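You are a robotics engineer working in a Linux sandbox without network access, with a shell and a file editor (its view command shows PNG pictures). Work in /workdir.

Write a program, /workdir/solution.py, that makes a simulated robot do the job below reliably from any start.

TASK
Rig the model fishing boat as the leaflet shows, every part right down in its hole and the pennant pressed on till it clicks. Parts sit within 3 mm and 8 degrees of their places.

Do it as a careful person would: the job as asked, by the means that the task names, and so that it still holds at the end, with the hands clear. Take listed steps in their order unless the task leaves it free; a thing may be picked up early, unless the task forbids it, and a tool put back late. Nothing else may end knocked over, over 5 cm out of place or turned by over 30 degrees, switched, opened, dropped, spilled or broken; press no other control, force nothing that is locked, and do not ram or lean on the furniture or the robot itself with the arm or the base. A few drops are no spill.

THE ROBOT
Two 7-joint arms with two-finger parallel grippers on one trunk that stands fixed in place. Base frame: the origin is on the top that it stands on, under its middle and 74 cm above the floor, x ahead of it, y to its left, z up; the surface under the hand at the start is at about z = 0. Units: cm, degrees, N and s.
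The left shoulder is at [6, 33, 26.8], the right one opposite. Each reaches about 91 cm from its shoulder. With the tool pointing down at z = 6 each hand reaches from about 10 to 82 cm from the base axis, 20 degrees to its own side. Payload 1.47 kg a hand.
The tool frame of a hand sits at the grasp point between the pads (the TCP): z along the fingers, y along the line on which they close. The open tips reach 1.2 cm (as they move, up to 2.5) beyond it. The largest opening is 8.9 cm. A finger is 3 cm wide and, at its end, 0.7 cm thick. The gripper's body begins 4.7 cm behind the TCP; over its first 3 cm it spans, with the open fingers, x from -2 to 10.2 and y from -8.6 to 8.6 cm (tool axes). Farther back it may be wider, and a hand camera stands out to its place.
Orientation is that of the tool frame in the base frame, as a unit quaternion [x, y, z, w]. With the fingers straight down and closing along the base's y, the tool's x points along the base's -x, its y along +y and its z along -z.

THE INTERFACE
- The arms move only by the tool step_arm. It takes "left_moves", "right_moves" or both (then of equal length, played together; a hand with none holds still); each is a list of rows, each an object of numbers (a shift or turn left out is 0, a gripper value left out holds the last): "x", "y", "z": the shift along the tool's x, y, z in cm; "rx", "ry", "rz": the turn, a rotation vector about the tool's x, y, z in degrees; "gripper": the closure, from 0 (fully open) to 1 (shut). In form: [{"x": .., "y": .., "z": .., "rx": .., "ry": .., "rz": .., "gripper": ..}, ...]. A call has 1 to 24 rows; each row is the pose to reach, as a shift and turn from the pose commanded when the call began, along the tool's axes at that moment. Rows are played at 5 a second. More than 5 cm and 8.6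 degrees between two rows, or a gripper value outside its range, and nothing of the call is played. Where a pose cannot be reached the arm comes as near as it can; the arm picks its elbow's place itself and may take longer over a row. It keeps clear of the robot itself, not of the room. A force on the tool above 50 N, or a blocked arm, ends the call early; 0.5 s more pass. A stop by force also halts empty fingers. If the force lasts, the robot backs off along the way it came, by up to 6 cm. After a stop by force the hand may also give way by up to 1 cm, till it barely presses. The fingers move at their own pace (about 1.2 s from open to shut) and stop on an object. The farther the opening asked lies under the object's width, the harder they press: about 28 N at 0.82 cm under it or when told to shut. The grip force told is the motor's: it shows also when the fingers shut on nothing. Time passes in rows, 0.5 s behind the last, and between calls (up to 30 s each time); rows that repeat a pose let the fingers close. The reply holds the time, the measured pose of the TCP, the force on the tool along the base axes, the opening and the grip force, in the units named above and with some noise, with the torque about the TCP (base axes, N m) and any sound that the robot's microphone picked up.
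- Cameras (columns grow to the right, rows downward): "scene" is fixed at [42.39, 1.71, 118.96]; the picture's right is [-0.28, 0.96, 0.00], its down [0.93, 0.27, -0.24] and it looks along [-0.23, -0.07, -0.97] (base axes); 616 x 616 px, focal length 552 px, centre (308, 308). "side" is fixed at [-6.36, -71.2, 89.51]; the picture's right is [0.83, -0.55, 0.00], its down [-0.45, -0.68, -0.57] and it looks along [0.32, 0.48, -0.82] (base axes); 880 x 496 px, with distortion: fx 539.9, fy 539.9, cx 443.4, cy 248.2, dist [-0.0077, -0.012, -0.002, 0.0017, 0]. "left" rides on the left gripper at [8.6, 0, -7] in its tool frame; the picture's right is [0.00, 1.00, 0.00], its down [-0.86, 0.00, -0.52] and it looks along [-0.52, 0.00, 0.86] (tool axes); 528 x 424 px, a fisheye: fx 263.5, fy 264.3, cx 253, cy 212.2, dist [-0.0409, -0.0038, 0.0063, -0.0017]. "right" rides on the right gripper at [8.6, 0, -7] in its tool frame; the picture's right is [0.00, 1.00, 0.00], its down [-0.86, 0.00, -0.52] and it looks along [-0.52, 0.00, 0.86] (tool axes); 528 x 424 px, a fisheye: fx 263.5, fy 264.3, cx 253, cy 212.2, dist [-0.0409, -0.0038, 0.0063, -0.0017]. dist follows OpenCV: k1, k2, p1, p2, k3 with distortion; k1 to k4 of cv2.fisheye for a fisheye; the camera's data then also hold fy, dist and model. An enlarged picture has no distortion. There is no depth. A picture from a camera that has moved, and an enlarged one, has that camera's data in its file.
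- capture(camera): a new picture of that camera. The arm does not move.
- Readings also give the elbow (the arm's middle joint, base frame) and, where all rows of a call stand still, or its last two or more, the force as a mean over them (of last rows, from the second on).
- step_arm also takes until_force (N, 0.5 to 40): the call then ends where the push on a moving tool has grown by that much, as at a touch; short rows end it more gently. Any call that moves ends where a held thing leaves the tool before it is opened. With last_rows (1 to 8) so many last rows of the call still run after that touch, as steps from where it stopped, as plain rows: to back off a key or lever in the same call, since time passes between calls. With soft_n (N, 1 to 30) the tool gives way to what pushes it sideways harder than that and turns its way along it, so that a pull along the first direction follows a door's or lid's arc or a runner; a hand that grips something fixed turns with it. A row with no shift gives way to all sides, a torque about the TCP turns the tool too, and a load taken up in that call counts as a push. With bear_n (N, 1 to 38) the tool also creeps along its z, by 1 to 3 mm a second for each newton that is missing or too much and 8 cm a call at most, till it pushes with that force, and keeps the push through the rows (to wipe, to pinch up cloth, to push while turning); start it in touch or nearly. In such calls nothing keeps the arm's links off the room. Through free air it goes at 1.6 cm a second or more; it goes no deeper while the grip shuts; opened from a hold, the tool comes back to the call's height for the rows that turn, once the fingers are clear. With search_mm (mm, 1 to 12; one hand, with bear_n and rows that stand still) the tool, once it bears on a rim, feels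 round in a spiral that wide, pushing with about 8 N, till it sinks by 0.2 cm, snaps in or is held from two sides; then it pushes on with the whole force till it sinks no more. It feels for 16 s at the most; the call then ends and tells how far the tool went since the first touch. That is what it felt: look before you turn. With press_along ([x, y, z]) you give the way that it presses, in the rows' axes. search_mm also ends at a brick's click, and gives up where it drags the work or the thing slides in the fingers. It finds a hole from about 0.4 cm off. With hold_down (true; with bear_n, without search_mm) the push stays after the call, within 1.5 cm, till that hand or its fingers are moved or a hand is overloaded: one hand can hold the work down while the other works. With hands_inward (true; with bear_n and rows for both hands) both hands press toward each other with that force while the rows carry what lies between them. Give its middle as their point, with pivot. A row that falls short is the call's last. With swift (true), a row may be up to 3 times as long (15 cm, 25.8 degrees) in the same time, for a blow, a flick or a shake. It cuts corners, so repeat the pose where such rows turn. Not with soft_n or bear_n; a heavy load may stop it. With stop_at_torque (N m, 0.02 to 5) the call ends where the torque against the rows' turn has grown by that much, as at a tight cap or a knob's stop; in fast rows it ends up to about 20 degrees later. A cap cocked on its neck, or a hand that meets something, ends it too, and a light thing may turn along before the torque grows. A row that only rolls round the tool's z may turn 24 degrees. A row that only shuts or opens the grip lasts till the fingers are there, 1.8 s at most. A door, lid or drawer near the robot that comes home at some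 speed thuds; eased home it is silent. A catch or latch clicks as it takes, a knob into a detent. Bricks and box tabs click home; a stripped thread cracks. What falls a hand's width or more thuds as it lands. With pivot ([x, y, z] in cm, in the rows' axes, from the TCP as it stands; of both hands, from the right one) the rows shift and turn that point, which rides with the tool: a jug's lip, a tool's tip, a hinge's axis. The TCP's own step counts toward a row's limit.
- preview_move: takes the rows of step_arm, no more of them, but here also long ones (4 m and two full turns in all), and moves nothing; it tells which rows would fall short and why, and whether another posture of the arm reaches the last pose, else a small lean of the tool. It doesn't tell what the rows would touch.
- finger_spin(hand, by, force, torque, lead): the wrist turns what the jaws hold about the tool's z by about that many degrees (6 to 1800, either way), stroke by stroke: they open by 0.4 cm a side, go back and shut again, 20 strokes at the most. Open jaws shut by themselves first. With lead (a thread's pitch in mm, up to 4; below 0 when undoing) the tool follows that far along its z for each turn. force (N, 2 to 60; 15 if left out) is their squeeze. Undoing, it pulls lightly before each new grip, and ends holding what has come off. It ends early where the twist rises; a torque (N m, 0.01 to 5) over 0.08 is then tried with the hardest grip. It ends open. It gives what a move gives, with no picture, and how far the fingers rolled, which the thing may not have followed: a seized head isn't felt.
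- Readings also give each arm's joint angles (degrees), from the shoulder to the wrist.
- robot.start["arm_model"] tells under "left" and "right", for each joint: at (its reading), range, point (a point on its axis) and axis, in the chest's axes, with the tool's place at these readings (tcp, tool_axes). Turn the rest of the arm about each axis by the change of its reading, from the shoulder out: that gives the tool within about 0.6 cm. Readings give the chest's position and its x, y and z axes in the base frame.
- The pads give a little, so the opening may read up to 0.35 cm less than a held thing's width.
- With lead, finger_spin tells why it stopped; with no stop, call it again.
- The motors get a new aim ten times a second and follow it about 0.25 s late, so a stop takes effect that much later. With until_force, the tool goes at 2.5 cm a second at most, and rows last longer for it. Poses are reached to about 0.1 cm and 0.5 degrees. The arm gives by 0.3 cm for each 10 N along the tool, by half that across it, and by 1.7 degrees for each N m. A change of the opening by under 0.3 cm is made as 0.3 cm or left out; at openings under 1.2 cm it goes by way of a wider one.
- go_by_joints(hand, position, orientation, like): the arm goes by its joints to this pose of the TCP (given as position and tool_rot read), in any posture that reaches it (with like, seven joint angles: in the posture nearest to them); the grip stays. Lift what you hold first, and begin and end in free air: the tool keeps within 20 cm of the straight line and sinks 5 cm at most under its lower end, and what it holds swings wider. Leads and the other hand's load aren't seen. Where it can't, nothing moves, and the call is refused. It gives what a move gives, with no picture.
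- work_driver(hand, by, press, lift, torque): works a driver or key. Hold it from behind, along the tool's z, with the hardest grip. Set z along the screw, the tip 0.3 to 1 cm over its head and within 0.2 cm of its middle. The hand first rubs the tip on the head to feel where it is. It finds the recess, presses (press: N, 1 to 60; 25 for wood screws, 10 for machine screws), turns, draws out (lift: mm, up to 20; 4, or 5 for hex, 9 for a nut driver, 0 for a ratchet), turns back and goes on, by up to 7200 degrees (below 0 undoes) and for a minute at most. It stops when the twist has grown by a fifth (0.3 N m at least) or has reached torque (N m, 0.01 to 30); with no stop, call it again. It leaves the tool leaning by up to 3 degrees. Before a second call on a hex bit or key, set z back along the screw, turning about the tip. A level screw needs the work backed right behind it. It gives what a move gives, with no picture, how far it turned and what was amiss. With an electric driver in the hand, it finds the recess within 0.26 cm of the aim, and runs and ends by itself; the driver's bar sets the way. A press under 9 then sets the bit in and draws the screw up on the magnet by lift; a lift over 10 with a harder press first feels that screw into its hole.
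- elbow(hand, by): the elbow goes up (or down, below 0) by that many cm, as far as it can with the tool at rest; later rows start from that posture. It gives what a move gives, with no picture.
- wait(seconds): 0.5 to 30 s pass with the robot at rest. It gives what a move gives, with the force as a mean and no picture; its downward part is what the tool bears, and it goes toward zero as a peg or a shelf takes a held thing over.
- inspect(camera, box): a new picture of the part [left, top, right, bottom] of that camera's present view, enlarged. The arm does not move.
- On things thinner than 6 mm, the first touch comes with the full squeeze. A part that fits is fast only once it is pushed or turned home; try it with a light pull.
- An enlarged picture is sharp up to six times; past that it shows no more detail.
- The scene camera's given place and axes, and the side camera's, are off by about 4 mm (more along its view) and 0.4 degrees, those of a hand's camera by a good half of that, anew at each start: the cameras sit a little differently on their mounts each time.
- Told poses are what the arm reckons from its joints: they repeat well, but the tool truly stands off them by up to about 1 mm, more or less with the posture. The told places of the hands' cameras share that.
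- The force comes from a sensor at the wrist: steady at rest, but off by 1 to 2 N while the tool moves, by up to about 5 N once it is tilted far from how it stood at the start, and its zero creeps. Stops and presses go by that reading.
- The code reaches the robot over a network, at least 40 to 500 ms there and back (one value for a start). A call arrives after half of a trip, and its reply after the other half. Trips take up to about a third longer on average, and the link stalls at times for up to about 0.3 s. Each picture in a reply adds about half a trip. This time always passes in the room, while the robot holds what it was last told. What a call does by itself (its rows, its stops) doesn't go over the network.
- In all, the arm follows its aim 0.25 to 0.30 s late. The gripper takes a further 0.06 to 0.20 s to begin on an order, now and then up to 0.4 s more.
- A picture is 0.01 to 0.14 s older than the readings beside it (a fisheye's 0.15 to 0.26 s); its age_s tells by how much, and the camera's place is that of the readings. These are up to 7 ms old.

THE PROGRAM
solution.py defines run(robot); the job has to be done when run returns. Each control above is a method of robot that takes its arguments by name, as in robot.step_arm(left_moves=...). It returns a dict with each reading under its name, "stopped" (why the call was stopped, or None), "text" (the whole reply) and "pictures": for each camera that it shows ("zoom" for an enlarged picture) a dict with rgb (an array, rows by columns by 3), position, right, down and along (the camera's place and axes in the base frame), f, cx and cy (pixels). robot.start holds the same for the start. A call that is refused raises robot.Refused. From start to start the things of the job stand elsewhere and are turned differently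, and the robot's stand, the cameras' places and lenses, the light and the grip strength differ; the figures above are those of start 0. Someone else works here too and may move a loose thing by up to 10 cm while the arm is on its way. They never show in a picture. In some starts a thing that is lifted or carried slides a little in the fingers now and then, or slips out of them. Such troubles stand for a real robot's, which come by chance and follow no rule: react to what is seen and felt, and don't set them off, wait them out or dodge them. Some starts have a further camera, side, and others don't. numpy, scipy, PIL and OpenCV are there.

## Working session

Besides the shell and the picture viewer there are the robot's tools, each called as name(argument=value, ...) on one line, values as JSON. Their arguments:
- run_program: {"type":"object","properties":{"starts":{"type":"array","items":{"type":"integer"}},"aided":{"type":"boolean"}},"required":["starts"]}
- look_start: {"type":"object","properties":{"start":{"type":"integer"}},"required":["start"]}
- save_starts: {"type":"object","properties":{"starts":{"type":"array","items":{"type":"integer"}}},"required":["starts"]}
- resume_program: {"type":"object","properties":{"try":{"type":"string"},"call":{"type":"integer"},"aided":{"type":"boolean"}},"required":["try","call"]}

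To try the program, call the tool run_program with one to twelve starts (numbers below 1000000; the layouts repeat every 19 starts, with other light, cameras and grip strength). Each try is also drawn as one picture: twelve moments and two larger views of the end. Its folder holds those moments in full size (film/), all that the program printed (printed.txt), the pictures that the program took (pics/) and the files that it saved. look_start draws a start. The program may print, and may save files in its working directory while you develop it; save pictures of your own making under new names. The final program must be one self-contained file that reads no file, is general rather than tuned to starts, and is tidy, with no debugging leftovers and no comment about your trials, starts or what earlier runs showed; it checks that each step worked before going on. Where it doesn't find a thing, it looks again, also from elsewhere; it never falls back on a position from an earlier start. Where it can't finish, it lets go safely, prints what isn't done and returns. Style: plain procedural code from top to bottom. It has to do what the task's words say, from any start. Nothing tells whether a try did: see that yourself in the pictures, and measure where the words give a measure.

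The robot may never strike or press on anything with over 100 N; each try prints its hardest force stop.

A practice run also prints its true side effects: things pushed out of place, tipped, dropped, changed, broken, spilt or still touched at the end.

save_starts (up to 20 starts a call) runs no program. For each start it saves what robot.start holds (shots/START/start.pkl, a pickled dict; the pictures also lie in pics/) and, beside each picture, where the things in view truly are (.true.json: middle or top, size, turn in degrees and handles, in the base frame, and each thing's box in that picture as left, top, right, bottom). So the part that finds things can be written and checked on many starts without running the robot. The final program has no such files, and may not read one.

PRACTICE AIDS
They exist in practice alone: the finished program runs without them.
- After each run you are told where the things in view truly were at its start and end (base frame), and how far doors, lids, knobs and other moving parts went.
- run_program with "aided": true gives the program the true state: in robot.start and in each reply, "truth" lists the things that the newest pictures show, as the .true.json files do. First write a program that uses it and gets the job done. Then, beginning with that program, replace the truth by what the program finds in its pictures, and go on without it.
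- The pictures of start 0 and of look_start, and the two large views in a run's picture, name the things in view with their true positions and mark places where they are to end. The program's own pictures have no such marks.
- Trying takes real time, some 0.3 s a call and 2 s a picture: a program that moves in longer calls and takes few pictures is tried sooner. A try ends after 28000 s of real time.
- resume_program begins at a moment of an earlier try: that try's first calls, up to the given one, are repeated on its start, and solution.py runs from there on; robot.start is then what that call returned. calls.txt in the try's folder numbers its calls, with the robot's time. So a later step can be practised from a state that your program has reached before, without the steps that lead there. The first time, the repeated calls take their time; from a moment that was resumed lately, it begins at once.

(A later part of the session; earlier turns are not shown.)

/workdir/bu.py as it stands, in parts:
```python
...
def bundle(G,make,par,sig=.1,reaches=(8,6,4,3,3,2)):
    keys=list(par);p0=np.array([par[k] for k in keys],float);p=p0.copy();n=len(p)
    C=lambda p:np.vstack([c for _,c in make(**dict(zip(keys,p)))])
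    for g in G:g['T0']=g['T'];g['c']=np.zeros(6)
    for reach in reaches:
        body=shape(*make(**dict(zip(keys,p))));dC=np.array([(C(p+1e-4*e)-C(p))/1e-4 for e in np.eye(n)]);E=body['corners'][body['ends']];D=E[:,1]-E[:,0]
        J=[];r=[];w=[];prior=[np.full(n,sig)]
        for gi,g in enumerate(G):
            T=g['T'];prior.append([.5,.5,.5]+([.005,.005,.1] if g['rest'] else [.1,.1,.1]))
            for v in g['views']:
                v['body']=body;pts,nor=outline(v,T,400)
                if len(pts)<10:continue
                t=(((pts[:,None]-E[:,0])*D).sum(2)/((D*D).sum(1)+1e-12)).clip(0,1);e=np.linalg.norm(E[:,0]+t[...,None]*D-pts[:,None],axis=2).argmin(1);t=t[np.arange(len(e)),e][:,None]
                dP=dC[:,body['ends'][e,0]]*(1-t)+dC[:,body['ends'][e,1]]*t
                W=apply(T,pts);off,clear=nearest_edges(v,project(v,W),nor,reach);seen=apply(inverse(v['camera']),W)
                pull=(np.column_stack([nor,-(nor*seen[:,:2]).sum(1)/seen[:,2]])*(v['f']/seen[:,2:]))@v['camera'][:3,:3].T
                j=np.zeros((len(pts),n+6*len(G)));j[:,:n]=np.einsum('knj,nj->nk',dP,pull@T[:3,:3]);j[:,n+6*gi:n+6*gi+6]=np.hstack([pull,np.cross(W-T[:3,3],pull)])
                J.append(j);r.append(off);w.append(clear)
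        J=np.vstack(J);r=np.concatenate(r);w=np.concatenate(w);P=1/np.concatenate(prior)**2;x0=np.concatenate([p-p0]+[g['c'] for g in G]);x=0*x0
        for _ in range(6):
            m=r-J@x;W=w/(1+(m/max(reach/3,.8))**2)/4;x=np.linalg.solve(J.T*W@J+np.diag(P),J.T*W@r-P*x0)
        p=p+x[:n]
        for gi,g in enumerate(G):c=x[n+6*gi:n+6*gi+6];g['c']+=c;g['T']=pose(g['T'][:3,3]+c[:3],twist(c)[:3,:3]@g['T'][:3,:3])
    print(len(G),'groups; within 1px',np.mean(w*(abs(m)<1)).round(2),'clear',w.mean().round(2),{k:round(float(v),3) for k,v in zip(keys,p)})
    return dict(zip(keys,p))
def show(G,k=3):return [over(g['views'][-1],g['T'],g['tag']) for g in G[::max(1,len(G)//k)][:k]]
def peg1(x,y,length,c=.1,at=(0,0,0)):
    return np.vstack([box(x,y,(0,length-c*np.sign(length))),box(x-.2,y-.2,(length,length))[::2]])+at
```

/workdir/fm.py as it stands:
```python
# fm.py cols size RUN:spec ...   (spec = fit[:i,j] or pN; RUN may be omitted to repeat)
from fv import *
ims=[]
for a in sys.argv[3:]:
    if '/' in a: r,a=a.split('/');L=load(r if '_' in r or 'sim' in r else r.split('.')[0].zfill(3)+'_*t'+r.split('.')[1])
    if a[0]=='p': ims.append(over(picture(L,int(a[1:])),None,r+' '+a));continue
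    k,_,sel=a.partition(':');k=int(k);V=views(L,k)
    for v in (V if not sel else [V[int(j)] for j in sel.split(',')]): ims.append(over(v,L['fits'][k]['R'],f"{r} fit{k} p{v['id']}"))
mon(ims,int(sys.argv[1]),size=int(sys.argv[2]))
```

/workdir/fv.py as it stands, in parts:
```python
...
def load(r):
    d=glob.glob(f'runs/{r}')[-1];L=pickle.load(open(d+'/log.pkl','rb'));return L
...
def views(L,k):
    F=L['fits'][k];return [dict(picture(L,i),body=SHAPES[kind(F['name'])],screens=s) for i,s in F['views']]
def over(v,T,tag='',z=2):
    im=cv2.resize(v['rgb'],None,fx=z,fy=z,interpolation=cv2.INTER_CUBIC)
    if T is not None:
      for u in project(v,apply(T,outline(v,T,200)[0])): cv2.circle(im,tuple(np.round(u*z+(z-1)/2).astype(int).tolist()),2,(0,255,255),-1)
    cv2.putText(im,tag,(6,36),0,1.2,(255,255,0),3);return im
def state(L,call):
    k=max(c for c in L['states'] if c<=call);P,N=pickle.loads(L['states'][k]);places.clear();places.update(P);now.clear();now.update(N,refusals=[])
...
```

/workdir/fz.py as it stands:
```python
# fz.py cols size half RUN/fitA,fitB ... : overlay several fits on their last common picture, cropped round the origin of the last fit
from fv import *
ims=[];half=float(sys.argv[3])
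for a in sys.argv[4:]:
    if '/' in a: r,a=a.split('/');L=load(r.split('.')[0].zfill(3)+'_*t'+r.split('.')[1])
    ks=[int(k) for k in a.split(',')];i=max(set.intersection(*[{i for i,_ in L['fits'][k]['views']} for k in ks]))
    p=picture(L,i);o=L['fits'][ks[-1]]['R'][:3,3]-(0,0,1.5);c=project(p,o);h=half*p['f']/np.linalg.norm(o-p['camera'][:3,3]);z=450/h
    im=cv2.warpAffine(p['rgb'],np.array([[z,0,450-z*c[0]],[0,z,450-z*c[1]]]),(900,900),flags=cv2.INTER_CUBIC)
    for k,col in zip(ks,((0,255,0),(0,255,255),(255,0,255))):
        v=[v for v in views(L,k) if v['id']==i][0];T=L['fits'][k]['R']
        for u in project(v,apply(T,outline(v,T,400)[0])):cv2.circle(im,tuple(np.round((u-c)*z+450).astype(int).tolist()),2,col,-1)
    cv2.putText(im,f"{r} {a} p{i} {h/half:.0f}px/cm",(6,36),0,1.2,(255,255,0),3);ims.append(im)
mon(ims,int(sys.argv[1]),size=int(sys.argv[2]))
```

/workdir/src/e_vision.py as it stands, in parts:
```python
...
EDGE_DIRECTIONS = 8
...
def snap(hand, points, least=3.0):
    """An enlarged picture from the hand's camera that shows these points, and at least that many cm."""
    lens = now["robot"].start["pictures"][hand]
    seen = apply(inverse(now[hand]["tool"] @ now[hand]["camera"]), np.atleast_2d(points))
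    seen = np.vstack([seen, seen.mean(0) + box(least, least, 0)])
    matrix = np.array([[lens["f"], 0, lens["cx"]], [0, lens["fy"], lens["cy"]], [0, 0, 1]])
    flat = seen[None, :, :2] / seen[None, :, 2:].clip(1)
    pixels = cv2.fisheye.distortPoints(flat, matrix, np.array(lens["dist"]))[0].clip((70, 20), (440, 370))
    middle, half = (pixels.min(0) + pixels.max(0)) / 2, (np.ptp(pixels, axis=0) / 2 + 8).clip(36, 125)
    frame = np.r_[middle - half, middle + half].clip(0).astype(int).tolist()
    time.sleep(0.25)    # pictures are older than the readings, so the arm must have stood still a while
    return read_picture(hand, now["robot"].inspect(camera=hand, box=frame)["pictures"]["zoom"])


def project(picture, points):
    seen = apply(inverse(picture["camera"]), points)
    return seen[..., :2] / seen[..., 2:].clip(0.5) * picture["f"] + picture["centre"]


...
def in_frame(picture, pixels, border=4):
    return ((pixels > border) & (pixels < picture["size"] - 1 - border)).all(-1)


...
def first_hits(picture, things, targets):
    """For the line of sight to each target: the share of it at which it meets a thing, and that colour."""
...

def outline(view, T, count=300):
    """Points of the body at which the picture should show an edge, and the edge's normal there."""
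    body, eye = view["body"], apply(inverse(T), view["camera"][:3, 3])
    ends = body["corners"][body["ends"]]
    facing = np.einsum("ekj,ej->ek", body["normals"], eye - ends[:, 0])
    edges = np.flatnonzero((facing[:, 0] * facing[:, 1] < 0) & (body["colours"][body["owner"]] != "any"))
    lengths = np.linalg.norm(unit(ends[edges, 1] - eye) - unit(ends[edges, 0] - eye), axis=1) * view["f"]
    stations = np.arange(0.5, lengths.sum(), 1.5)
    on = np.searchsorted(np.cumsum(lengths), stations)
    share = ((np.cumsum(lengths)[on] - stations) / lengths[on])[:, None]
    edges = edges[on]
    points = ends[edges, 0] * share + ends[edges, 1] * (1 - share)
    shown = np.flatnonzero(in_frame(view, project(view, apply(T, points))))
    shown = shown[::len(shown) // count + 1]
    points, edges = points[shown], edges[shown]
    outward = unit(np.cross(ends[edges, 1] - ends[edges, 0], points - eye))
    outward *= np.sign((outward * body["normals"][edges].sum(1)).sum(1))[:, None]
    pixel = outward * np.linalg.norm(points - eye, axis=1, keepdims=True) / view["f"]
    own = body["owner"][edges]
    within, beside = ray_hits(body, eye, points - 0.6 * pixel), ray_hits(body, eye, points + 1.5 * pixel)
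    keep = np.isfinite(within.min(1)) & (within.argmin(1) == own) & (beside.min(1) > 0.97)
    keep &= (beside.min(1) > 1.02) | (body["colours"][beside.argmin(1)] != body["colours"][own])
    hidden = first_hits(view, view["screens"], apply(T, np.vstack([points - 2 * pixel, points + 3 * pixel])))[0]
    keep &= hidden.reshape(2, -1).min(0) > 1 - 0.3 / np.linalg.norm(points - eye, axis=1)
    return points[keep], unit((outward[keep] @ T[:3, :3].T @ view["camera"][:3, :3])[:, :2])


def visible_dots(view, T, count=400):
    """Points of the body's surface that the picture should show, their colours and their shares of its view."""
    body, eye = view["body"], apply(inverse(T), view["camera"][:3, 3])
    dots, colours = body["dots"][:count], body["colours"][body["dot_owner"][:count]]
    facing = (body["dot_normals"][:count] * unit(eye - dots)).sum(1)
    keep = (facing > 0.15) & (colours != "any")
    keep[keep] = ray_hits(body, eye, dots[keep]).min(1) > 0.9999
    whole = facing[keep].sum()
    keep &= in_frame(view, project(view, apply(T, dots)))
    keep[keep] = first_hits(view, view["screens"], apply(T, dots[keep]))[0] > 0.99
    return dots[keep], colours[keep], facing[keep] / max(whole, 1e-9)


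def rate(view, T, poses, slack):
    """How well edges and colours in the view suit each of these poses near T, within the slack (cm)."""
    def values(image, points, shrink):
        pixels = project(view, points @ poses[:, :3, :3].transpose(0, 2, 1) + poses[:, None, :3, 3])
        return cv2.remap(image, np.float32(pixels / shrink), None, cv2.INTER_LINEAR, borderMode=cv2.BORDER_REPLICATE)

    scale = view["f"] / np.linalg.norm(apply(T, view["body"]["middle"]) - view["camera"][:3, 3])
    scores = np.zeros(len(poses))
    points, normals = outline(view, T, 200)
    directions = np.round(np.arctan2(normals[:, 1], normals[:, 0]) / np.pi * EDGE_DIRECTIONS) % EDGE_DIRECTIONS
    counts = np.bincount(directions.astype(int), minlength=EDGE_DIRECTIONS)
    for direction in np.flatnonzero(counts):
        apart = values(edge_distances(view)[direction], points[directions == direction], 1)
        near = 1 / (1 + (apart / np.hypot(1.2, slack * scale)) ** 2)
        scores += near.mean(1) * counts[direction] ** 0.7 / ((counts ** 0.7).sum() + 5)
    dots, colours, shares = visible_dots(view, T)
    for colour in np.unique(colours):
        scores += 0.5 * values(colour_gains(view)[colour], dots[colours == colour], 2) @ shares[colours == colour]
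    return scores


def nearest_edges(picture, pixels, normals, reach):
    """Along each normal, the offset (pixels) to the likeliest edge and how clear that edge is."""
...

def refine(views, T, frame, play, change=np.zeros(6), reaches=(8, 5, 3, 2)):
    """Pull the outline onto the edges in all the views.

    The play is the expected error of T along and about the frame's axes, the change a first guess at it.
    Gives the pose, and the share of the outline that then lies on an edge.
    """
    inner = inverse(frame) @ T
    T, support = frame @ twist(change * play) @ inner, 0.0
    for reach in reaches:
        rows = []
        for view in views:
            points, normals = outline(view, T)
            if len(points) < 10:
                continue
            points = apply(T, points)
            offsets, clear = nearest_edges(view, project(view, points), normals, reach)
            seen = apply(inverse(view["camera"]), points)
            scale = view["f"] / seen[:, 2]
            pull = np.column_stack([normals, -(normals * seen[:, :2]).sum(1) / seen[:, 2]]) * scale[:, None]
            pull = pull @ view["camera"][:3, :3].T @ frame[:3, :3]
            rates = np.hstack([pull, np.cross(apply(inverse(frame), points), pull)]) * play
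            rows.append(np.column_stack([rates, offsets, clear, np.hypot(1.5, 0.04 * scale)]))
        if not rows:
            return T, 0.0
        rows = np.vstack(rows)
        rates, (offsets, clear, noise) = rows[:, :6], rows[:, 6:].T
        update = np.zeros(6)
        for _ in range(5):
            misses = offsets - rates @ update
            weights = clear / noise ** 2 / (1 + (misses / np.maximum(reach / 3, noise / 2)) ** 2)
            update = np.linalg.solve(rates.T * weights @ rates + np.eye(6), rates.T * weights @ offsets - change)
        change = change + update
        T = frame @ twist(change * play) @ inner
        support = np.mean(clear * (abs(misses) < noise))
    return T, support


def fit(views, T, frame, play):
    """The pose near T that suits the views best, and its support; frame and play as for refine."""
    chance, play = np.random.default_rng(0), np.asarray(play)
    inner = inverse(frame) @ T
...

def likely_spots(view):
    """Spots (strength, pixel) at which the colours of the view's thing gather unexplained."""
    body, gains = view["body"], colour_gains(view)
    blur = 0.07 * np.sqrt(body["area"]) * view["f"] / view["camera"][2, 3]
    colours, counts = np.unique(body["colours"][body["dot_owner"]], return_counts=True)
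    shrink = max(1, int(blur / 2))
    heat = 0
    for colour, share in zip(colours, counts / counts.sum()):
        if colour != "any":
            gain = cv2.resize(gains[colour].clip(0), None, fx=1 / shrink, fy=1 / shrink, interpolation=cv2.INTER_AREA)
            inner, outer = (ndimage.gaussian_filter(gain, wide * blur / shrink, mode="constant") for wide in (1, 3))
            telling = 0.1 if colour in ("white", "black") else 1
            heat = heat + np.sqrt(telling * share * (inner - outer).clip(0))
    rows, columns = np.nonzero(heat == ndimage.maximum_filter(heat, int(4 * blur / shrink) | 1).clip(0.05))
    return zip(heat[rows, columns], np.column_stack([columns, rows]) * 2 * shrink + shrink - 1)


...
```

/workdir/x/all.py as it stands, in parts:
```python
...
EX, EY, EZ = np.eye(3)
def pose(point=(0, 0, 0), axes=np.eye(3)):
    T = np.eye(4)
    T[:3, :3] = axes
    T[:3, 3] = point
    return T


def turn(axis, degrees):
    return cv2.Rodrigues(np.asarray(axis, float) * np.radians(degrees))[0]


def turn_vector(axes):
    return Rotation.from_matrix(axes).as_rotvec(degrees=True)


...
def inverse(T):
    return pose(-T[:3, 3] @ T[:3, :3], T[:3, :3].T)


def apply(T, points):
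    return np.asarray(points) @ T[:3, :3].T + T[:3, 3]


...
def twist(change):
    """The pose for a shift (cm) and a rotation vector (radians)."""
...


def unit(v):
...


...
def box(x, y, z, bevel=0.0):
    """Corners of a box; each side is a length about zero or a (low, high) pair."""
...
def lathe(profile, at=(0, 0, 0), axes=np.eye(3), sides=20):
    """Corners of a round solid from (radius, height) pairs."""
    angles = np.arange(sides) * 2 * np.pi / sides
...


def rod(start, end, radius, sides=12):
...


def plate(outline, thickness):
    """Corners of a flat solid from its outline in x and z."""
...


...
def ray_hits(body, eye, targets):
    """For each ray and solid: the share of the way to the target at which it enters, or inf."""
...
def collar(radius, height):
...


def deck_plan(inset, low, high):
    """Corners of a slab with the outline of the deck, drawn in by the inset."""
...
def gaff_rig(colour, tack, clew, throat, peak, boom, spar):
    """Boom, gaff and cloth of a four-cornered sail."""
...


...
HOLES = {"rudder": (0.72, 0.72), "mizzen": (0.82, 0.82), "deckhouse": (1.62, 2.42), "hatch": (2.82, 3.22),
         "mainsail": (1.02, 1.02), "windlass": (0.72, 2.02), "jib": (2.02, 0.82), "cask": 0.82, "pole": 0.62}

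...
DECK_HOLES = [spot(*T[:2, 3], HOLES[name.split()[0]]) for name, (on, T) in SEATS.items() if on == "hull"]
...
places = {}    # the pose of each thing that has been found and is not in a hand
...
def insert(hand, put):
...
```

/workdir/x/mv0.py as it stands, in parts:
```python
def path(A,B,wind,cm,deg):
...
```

View /workdir/v/a.png

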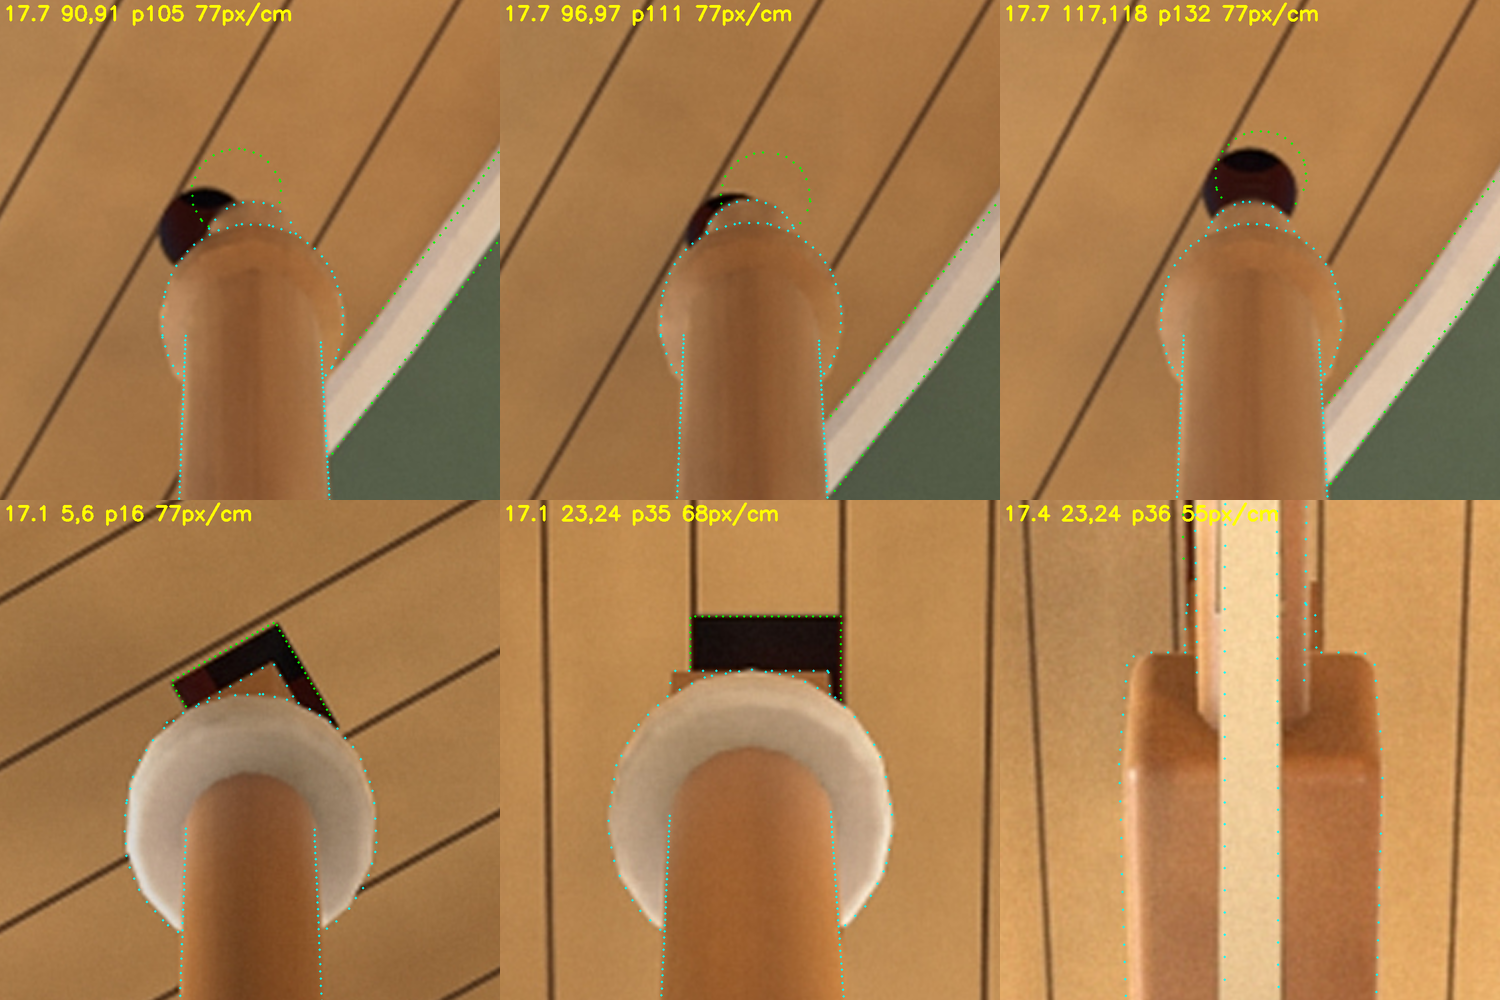

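```bash
cd /workdir && cat > t.py <<'E'
from fv import *
L=load('017_start7');F=L['fits'][127];print(F['T'][:3,3],F['R'][:3,3]);state(L,340);print(places['fittings_rack'][:3,3],places['sail_rack'][:3,3])
for r in ('017_start1','017_start4','017_start7'):
    L=load(r);print(r,[round(F['R'][2,3],2) for F in L['fits'] if F['name']=='hull'])
    for k,F in enumerate(L['fits']):
        if F['name']=='jib' and k<46:
            H=inverse(L['raw'][F['views'][-1][0]]['tool'])@F['R'];print(k,F['play'][0],round(F['s'],2),F['R'][2,3].round(2),H[:3,3],turn_vector(H[:3,:3]@turn(EX,180)).round(1)) if k%3!=9 and r!='017_start4' else 0
E
python3 t.py | sed 's/np.float64//g;s/[()]//g'; python3 fm.py 4 420 17.1/32 35 17.4/47 17.7/68:1
```

```text
[ 24.3  -31.96   2.36] [ 24.41 -31.95   2.35]
[ 30.56 -26.06   2.36] [27.09 46.24  2.42]
017_start1 [7.87, 7.88, 7.89, 7.85, 7.85, 7.85, 7.94, 7.92, 7.9, 8.01, 7.91, 7.9, 7.96]
30 0.4 0.83 2.41 [-0.22 -0.22 16.49] [ 0.8 -0.3  0.9]
31 0.4 0.88 2.5 [0.14 0.05 7.36] [-0.9 -0.1 -0.7]
32 0.4 0.89 2.61 [0.1  0.11 7.28] [-0.3 -0.2 -0.3]
34 0.05 0.81 22.94 [0.04 0.   7.43] [-0.   0.1 -0.2]
35 0.5 0.87 22.19 [-0.71 -0.07  8.19] [ 0.7 -7.7  0.3]
37 0.05 0.77 11.21 [ 0.05 -0.    7.44] [ 0.   0.2 -0.2]
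38 0.5 0.88 10.31 [-0.77 -0.07  8.34] [ 0.7 -5.8  0.2]
39 0.05 0.85 9.04 [-0.77 -0.07  8.36] [ 0.8 -5.8  0.3]
40 0.5 0.85 8.85 [-0.86 -0.07  8.53] [ 0.8 -6.9  0.3]
41 0.05 0.84 8.99 [-0.77 -0.08  8.37] [ 0.7 -5.8  0.4]
42 0.5 0.87 8.85 [-1.06 -0.07  8.48] [ 0.8 -8.5  0.3]
43 0.05 0.79 8.31 [-0.76 -0.1   8.37] [ 1.2 -5.8  0.4]
44 0.5 0.86 8.77 [-1.14 -0.09  7.85] [ 1.1 -9.   0.4]
45 0.05 0.76 8.6 [ 0.16  0.03 15.37] [ 0.7 -3.   0.9]
017_start4 [7.9, 7.87, 7.98, 7.98, 7.96, 7.95, 7.98, 7.95, 7.94, 7.94, 7.92, 7.99, 8.07, 8.02, 8.07]
017_start7 [8.02, 8.02, 7.99, 7.94, 8.03, 8.02, 8.04, 8.04, 8.05, 8.06, 8.01, 8.02, 8.02, 8.03, 8.02, 8.1, 8.03, 8.0, 8.04, 8.0, 7.89, 7.79, 7.89, 7.9, 7.92, 7.86, 7.85, 7.91, 7.9, 7.96]
20 0.4 0.87 2.5 [ 0.12  0.1  16.5 ] [-0.2 -0.8 -0.1]
21 0.4 0.89 2.63 [ 0.14 -0.06  7.26] [ 0.1 -1.  -0.2]
22 0.4 0.88 2.82 [0.19 0.   7.25] [-0.2 -1.4 -0.2]
24 0.05 0.88 23.09 [0.04 0.   7.41] [-0.1  0.3  0.1]
25 0.5 0.89 22.87 [-0.11 -0.    7.63] [-0.  -4.4  0. ]
27 0.05 0.78 11.25 [0.06 0.01 7.42] [-0.1  0.4  0. ]
28 0.5 0.85 10.57 [-0.18  0.04  8.1 ] [-0.2  4.9 -0.2]
30 0.05 0.86 23.17 [0.03 0.02 7.42] [-0.2  0.2 -0.2]
31 0.5 0.87 23.11 [-0.03  0.03  7.48] [-0.2 -2.1 -0.2]
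33 0.05 0.78 11.27 [0.04 0.06 7.42] [-0.4  0.3 -0.4]
34 0.5 0.86 10.73 [-0.1   0.04  7.96] [-0.3  6.3 -0.2]
36 0.05 0.85 11.51 [-0.12  0.02  7.96] [-0.2  6.2 -0.2]
37 0.5 0.81 11.3 [-0.18  0.02  8.17] [-0.   9.8 -0.2]
39 0.05 0.86 11.37 [-0.13  0.02  7.97] [-0.2  6.2 -0.1]
40 0.5 0.87 11.22 [-0.27  0.02  8.14] [-0.2  5.9 -0. ]
42 0.05 0.86 11.46 [-0.16  0.03  7.97] [-0.2  6.1 -0.1]
43 0.5 0.87 11.42 [-0.18  0.03  8.01] [-0.3  6.3 -0.1]
45 0.05 0.85 11.45 [-0.15  0.03  7.96] [-0.4  6.1 -0.1]
```

View /workdir/v/a.png

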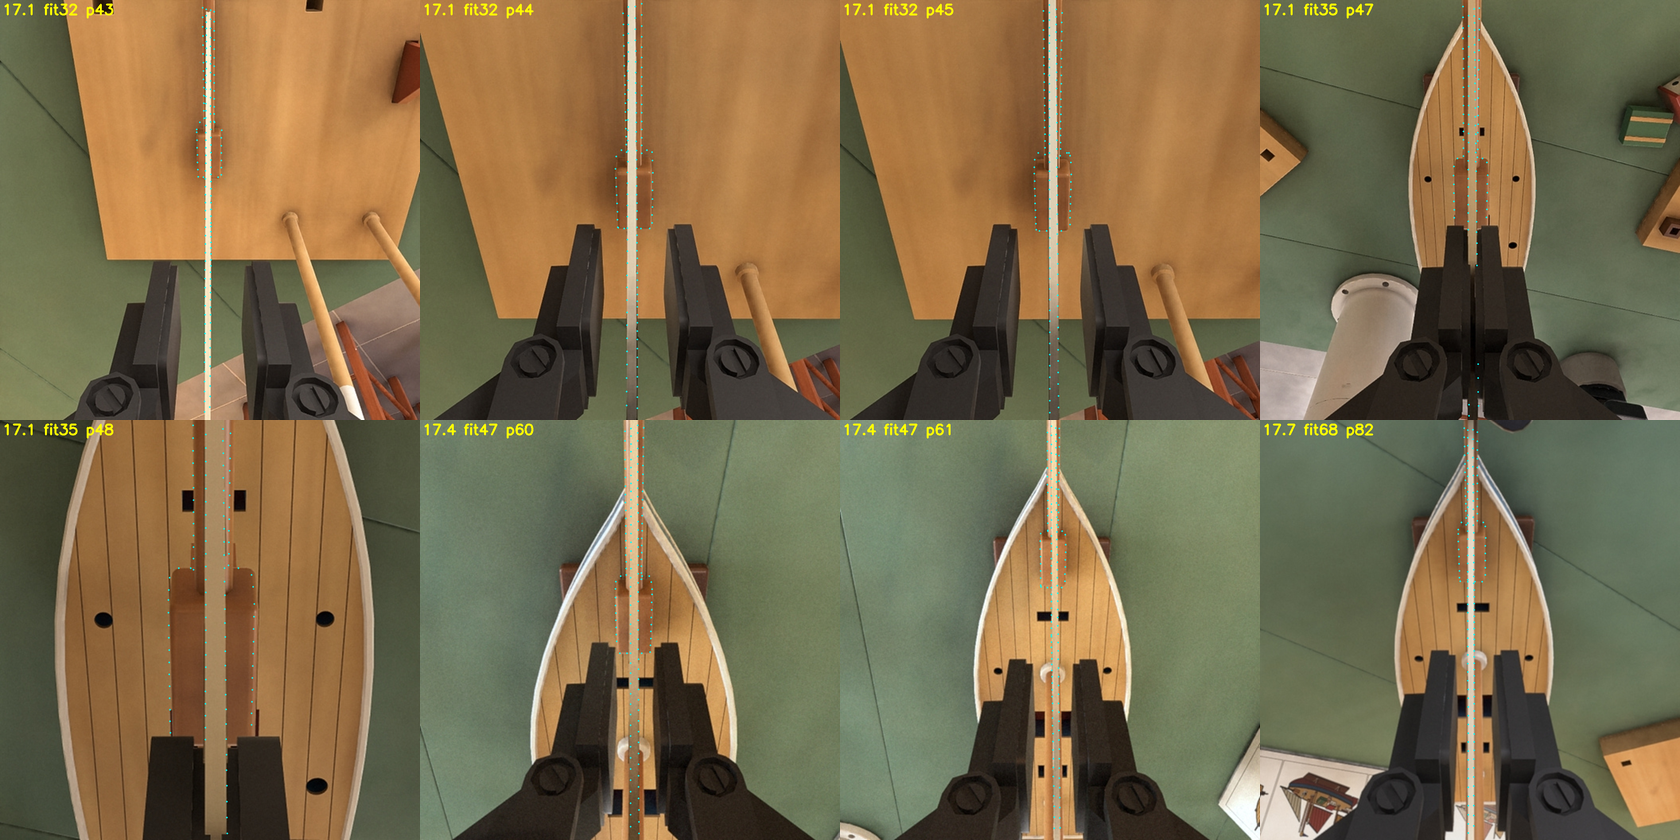

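```bash
cd /workdir && python3 - <<'E'
p='src/e_vision.py';s=open(p).read()
a=s.index('def outline(');b=s.index('def visible_dots(')
s=s[:a]+'''def direction_bins(vectors):
    return np.round(np.arctan2(vectors[:, 1], vectors[:, 0]) / np.pi * EDGE_DIRECTIONS).astype(int) % EDGE_DIRECTIONS


def outline(view, T, count=60):
    """Points of the body at which the picture should show an edge, the edge's normal there, and their solids.

    There are at most that many for each direction, so that short ends count beside long sides.
    """
    body, eye = view["body"], apply(inverse(T), view["camera"][:3, 3])
    ends = body["corners"][body["ends"]]
    facing = np.einsum("ekj,ej->ek", body["normals"], eye - ends[:, 0])
    edges = np.flatnonzero((facing[:, 0] * facing[:, 1] < 0) & (body["colours"][body["owner"]] != "any"))
    lengths = np.linalg.norm(unit(ends[edges, 1] - eye) - unit(ends[edges, 0] - eye), axis=1) * view["f"]
    directions = direction_bins(np.diff(project(view, apply(T, ends[edges])), axis=1)[:, 0])
    stations = np.arange(0.5, lengths.sum(), 1.5)
    on = np.searchsorted(np.cumsum(lengths), stations)
    share = ((np.cumsum(lengths)[on] - stations) / lengths[on])[:, None]
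    edges = edges[on]
    points = ends[edges, 0] * share + ends[edges, 1] * (1 - share)
    shown = in_frame(view, project(view, apply(T, points)))
    groups = [np.flatnonzero(shown & (directions[on] == direction)) for direction in range(EDGE_DIRECTIONS)]
    shown = np.concatenate([group[::len(group) // count + 1] for group in groups])
    points, edges = points[shown], edges[shown]
    outward = unit(np.cross(ends[edges, 1] - ends[edges, 0], points - eye))
    outward *= np.sign((outward * body["normals"][edges].sum(1)).sum(1))[:, None]
    pixel = outward * np.linalg.norm(points - eye, axis=1, keepdims=True) / view["f"]
    own = body["owner"][edges]
    within, beside = ray_hits(body, eye, points - 0.6 * pixel), ray_hits(body, eye, points + 1.5 * pixel)
    keep = np.isfinite(within.min(1)) & (within.argmin(1) == own) & (beside.min(1) > 0.97)
    keep &= (beside.min(1) > 1.02) | (body["colours"][beside.argmin(1)] != body["colours"][own])
    hidden = first_hits(view, view["screens"], apply(T, np.vstack([points - 2 * pixel, points + 3 * pixel])))[0]
    keep &= hidden.reshape(2, -1).min(0) > 1 - 0.3 / np.linalg.norm(points - eye, axis=1)
    return points[keep], unit((outward[keep] @ T[:3, :3].T @ view["camera"][:3, :3])[:, :2]), own[keep]


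'''+s[b:]
s=s.replace('''    points, normals = outline(view, T, 200)
    directions = np.round(np.arctan2(normals[:, 1], normals[:, 0]) / np.pi * EDGE_DIRECTIONS) % EDGE_DIRECTIONS
    counts = np.bincount(directions.astype(int), minlength=EDGE_DIRECTIONS)
''','''    points, normals, _ = outline(view, T, 50)
    directions = direction_bins(normals)
    counts = np.bincount(directions, minlength=EDGE_DIRECTIONS)
''')
a=s.index('def refine(');b=s.index('def likely_spots(')
s=s[:a]+'''def refine(views, T, frame, play, change=np.zeros(6), reaches=(8, 5, 3, 2)):
    """Pull the outline onto the edges in all the views; each solid may seem a little thicker or thinner.

    The play is the expected error of T along and about the frame's axes, the change a first guess at it.
    Gives the pose, and the share of the outline that then lies on an edge.
    """
    inner, solids = inverse(frame) @ T, np.eye(len(views[0]["body"]["solids"]))
    T, support = frame @ twist(change * play) @ inner, 0.0
    for reach in reaches:
        rows = []
        for view in views:
            points, normals, owners = outline(view, T)
            if len(points) < 10:
                continue
            points = apply(T, points)
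            offsets, clear = nearest_edges(view, project(view, points), normals, reach)
            seen = apply(inverse(view["camera"]), points)
            scale = view["f"] / seen[:, 2:]
            pull = np.column_stack([normals, -(normals * seen[:, :2]).sum(1) / seen[:, 2]]) * scale
            pull = pull @ view["camera"][:3, :3].T @ frame[:3, :3]
            rates = np.hstack([pull, np.cross(apply(inverse(frame), points), pull)]) * play
            swells = solids[owners] * scale * 0.012
            rows.append(np.column_stack([offsets, clear, np.hypot(1.5, 0.03 * scale), rates, swells]))
        if not rows:
            return T, 0.0
        rows = np.vstack(rows)
        (offsets, clear, noise), rates = rows[:, :3].T, rows[:, 3:]
        so_far, misses = np.r_[change, np.zeros(len(solids))], offsets
        for _ in range(5):
            weighted = rates.T * clear / noise ** 2 / (1 + (misses / np.maximum(reach / 3, noise / 2)) ** 2)
            update = np.linalg.solve(weighted @ rates + np.eye(len(so_far)), weighted @ offsets - so_far)
            misses = offsets - rates @ update
        change = change + update[:6]
        T = frame @ twist(change * play) @ inner
        support = np.mean(clear * (abs(misses) < noise))
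    return T, support


def fit(views, T, frame, play):
    """The pose near T that suits the views best, and its support; frame and play as for refine."""
    chance, play = np.random.default_rng(0), np.asarray(play)
    inner = inverse(frame) @ T
    extent = max(play[:3].max(), play[3:].max() * views[0]["body"]["radius"])
    best = np.zeros((1, 6))
    for spread in (1.3, 0.4, 0.15, 0.05)[:2 + 2 * (extent > 0.25)]:
        changes = np.vstack([best, best[chance.integers(len(best), size=1200)] + spread * chance.normal(size=(1200, 6))])
        moves = np.tile(np.eye(4), (len(changes), 1, 1))
        moves[:, :3, 3] = changes[:, :3] * play[:3]
        moves[:, :3, :3] = Rotation.from_rotvec(changes[:, 3:] * play[3:]).as_matrix()
        poses = frame @ moves @ inner
        scores = np.mean([rate(view, poses[0], poses, 0.25 * spread * extent) for view in views], axis=0)
        order = np.argsort(0.002 * (changes ** 2).sum(1) - scores)
        best = changes[order[:12]]
    results = [refine(views, T, frame, play, change) for change in (np.zeros(6), best[0])]
    return results[int(results[1][1] > results[0][1] + 0.01)]


'''+s[b:]
s=s.replace('.clip(36, 125)','.clip(36, 160)')
open(p,'w').write(s)
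E
sed -i 's/pts,nor=outline(v,T,400)/pts,nor,_=outline(v,T,80)/' bu.py; sed -i 's/outline(v,T,200)/outline(v,T)/' fv.py; sed -i 's/outline(v,T,400)/outline(v,T,150)/' fz.py
cat x/b2.py | cut -c1-600; cat > x/b3.py <<'E'
import sys;sys.path.insert(0,'.')
from bu import *
R=['013*','017*'];ims=[]
G=groups('hull',R,.9,26)
def hull(r,z,x0,x1,**h):
    X=np.linspace(-16.5,16.5,13);X[0]=x0;X[-1]=x1;P=[(x,y,z) for x,y in zip(X,h.values())];P=P+[(x,-y,z) for x,y,z in P[::-1]]
    return [("white",rod(a,b,r,6)) for a,b in zip(P,P[1:]+P[:1])]+[("any",deck_plan(0.35,-.5,0))]+DECK_HOLES
half=np.array((3.38, 4.1, 4.69, 5.14, 5.46, 5.64, 5.68, 5.57, 5.2, 4.53, 3.53, 2.14, 0.44))-.18
bundle(G,hull,dict(r=.18,z=.1,x0=-16.5,x1=16.5,**{f'h{i}':h for i,h in enumerate(half)}));ims+=show(G,6)
mon(ims,3,size=520)
E
time python3 x/b3.py
```

```text
import sys;sys.path.insert(0,'.')
from bu import *
R=['013*'];ims=[]
G=groups('cask',R,most=20)
for g in G:
    if abs(g['T'][2,2])<.5:g['rest']=False
mk=lambda r0,r1,r2,H,pl,rb,z0,hb,k:(("brown", lathe([(r0, 0), (r1, k), (r2, H/2), (r1, H-k), (r0, H)],sides=32)),("brown", lathe([(.4, 0), (.4, .1-pl), (.3, -pl)])),*[("black", lathe([(rb, z - hb), (rb, z + hb)],sides=32)) for z in (z0, H-z0)])
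p=bundle(G,mk,dict(r0=.78,r1=.89,r2=.9,H=2.3,pl=1.1,rb=.93,z0=.55,hb=.1,k=.5),reaches=(16,12,8,6,4,3,3,3,2));ims+=show(G,8)
print([(g['tag'],g['T'][2,2:].round(2).tolist()) for g in G])
mon(ims,4,size=400)
26 groups; within 1px 0.73 clear 0.92 {'r': 0.184, 'z': -0.033, 'x0': -16.541, 'x1': 16.492, 'h0': 3.234, 'h1': 3.929, 'h2': 4.519, 'h3': 4.976, 'h4': 5.283, 'h5': 5.463, 'h6': 5.5, 'h7': 5.386, 'h8': 5.019, 'h9': 4.346, 'h10': 3.355, 'h11': 1.947, 'h12': 0.247}
real	0m9.452s
user	0m8.732s
sys	0m0.700s
```

View /workdir/v/a.png

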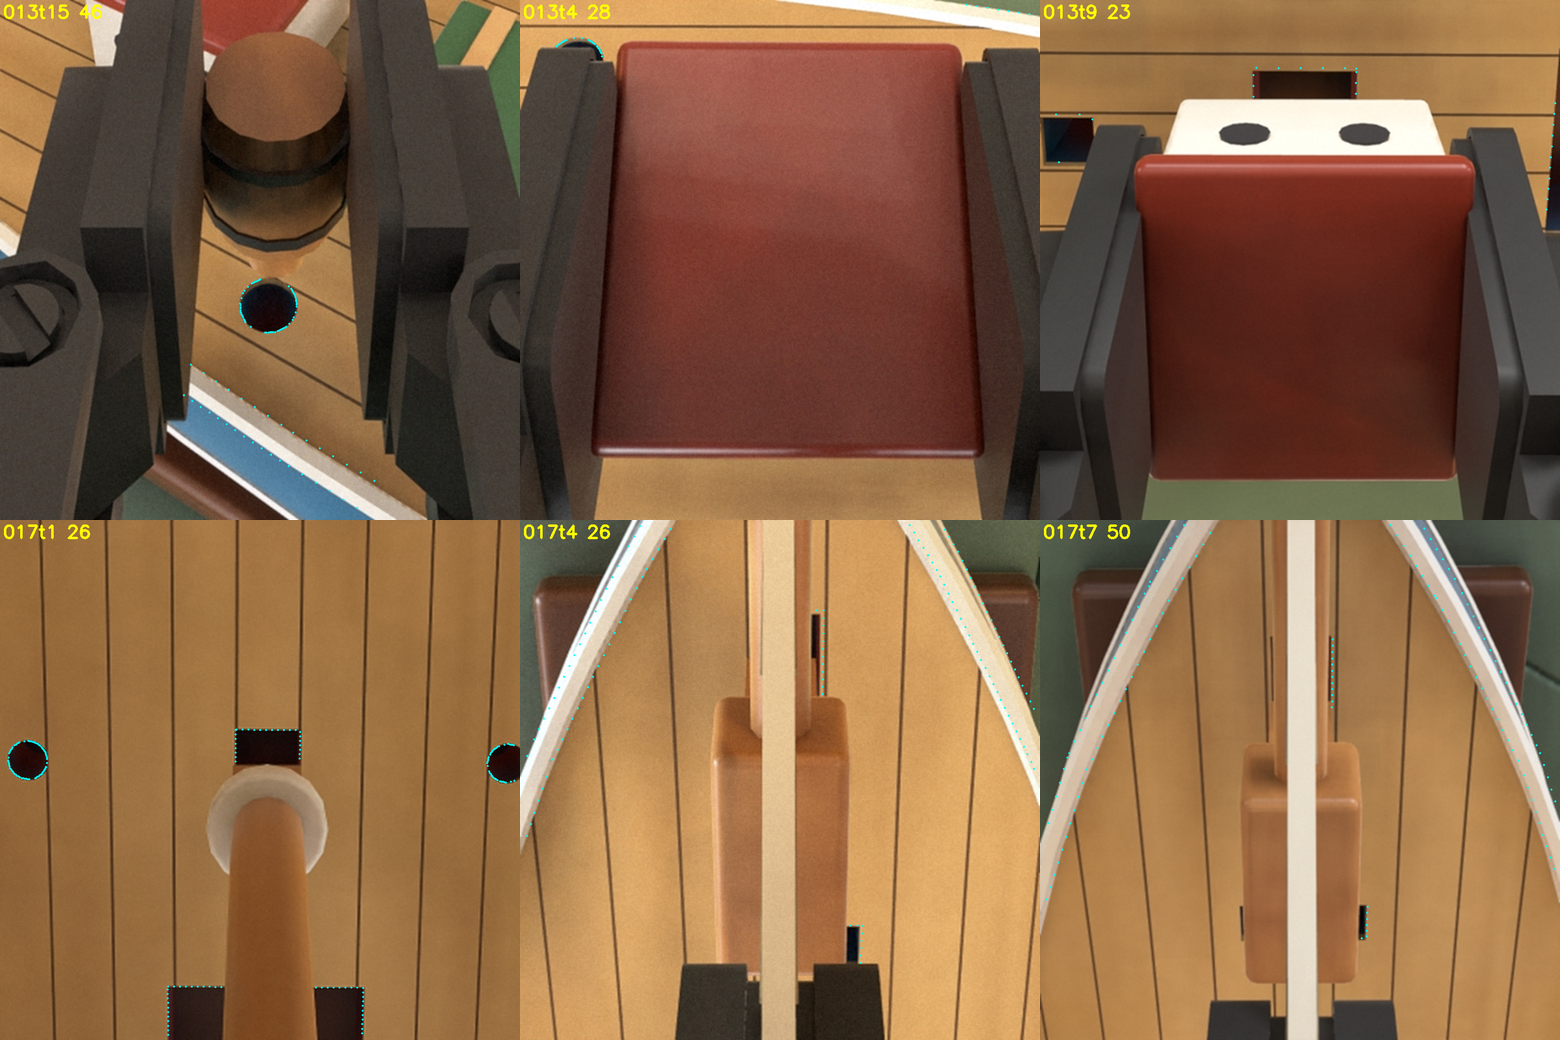

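```bash
cd /workdir && cat > x/b3.py <<'E'
import sys;sys.path.insert(0,'.')
from bu import *
R=['013*','017*'];ims=[]
def rod2(start,end,radius,sides,ph):
    along=unit(np.subtract(end,start));across=unit(np.cross(along,EZ));axes=np.array([across,np.cross(along,across),along]).T@turn(EZ,ph)
    return lathe([(radius,0),(radius,np.linalg.norm(np.subtract(end,start)))],start,axes,sides)
for ph in (0,30):
  G=groups('hull',R,.9,26)
  def hull(r,z,x0,x1,**h):
    X=np.linspace(-16.5,16.5,13);X[0]=x0;X[-1]=x1;P=[(x,y,z) for x,y in zip(X,h.values())];P=P+[(x,-y,z) for x,y,z in P[::-1]]
    return [("white",rod2(a,b,r,6,ph)) for a,b in zip(P,P[1:]+P[:1])]+[("any",deck_plan(0.25,-.5,0))]+DECK_HOLES
  half=(3.25, 3.93, 4.52, 4.98, 5.28, 5.46, 5.5, 5.39, 5.02, 4.35, 3.36, 1.95, 0.25)
  bundle(G,hull,dict(r=.18,z=.02,x0=-16.5,x1=16.5,**{f'h{i}':h for i,h in enumerate(half)}))
R=['017*']
def fixed(name):
    G=groups(name,R,.6,40)
    return [g for g in G if g['L']['fits'][g['k']]['play'][0]!=.5 or 1]
G=groups('pole',R,.6,24);bundle(G,lambda cr,ch,r0,r1,r2,r3,H0,H,pl,pr:(("wood", collar(cr, ch)), ("wood", lathe([(r0, 0.1), (r1, H0)])),("white", lathe([(r2, H0), (r3, H)])), ("wood", lathe([(pr,0),(pr,.1-pl),(pr-.1,-pl)]))),dict(cr=.54,ch=.4,r0=.4,r1=.34,r2=.335,r3=.285,H0=14,H=16.5,pl=1.8,pr=.3));ims+=show(G,2)
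G=groups('mizzen',R,.6,24);bundle(G,lambda cr,ch,r0,r1,H,pl,pw,sp,th:(("white", collar(cr, ch)), ("brown", lathe([(r0, 0.1), (r1, H)])),("brown", peg1(pw, pw, -pl)), *gaff_rig("yellow", 4.4, (-7.5, 4.8), 9, (-4.6, 12.2), -7.8, sp)),dict(cr=.75,ch=.5,r0=.385,r1=.315,H=13.5,pl=1.8,pw=.8,sp=.2,th=.2));ims+=show(G,2)
G=groups('mainsail',R,.6,24);bundle(G,lambda cr,ch,r0,r1,H,pl,pw,sp,pr,ph:(("white", collar(cr, ch)), ("brown", lathe([(r0, 0.1), (r1, H)])),("brown", peg1(pw, pw, -pl)),("brown", lathe([(pr, 18), (pr, ph-.2), (pr-.1, ph)])), *gaff_rig("red", 4.6, (-12.2, 5), 12.3, (-7.55, 16.6), -12.5, sp)),dict(cr=.85,ch=.5,r0=.485,r1=.415,H=18.3,pl=1.8,pw=1,sp=.24,pr=.25,ph=19.5));ims+=show(G,2)
G=groups('pennant',R,.7,24);bundle(G,lambda r,h,r1,H,t,L:(("yellow", lathe([(r, 0), (r, h), (r1, H)])),("blue", plate([(-L, 1), (-0.5, 0.28), (-0.5, 1.72)], t))),dict(r=.645,h=1.55,r1=.3,H=1.95,t=.16,L=3.6));ims+=show(G,2)
G=groups('jib',R,.6,24)
for g in G:
    F=g['L']['fits'][g['k']]
    if F['play'][0]==.5:g['T']=g['views'][0]['tool']@pose((.05,0,7.44),turn(EX,180))
    elif F['play'][0]==.4:g['T']=pose(np.r_[F['R'][:2,3],2.4],F['R'][:3,:3])
    g['rest']=True;g['tight']=.05
G=[g for g in G if g['L']['fits'][g['k']]['play'][0]>.3]
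bundle(G,lambda X,Y,Z,b,r,pl,pw,t,L:(("brown", box(X, Y, (0, Z), b)), ("brown", peg1(2, pw, -pl)),("brown", rod((0, 0, 0.68), (L, 0, 1.05), r)),("white", plate([(-3.56, 3.32), (-6.21, 14.42), (7.62, 1.15)], t))),dict(X=3,Y=1.4,Z=1.3,b=.06,r=.29,pl=1.8,pw=.8,t=.2,L=8.2));ims+=show(G,2)
mon(ims,5,size=340)
E
sed -i "s/prior.append(\[.5,.5,.5\]+/prior.append([.5,.5,g.get('tight',.5)]+/" bu.py; time python3 x/b3.py
```

```text
26 groups; within 1px 0.75 clear 0.91 {'r': 0.172, 'z': -0.015, 'x0': -16.514, 'x1': 16.5, 'h0': 3.214, 'h1': 3.928, 'h2': 4.516, 'h3': 4.975, 'h4': 5.281, 'h5': 5.457, 'h6': 5.507, 'h7': 5.387, 'h8': 5.021, 'h9': 4.348, 'h10': 3.359, 'h11': 1.951, 'h12': 0.25}
26 groups; within 1px 0.74 clear 0.92 {'r': 0.189, 'z': -0.068, 'x0': -16.52, 'x1': 16.496, 'h0': 3.222, 'h1': 3.925, 'h2': 4.517, 'h3': 4.976, 'h4': 5.281, 'h5': 5.462, 'h6': 5.503, 'h7': 5.39, 'h8': 5.021, 'h9': 4.349, 'h10': 3.356, 'h11': 1.946, 'h12': 0.244}
24 groups; within 1px 0.66 clear 0.8 {'cr': 0.545, 'ch': 0.464, 'r0': 0.407, 'r1': 0.345, 'r2': 0.347, 'r3': 0.28, 'H0': 13.563, 'H': 16.542, 'pl': 1.743, 'pr': 0.305}
16 groups; within 1px 0.77 clear 0.85 {'cr': 0.749, 'ch': 0.415, 'r0': 0.391, 'r1': 0.318, 'H': 13.312, 'pl': 1.734, 'pw': 0.799, 'sp': 0.217, 'th': 0.2}
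15 groups; within 1px 0.73 clear 0.83 {'cr': 0.85, 'ch': 0.483, 'r0': 0.495, 'r1': 0.399, 'H': 18.443, 'pl': 1.761, 'pw': 0.98, 'sp': 0.23, 'pr': 0.26, 'ph': 19.456}
16 groups; within 1px 0.73 clear 0.82 {'r': 0.642, 'h': 1.589, 'r1': 0.3, 'H': 1.95, 't': 0.163, 'L': 3.586}
22 groups; within 1px 0.6 clear 0.73 {'X': 2.954, 'Y': 1.315, 'Z': 1.275, 'b': 0.078, 'r': 0.29, 'pl': 1.8, 'pw': 0.761, 't': 0.224, 'L': 8.199}
real	0m35.139s
user	0m33.678s
sys	0m1.443s
```

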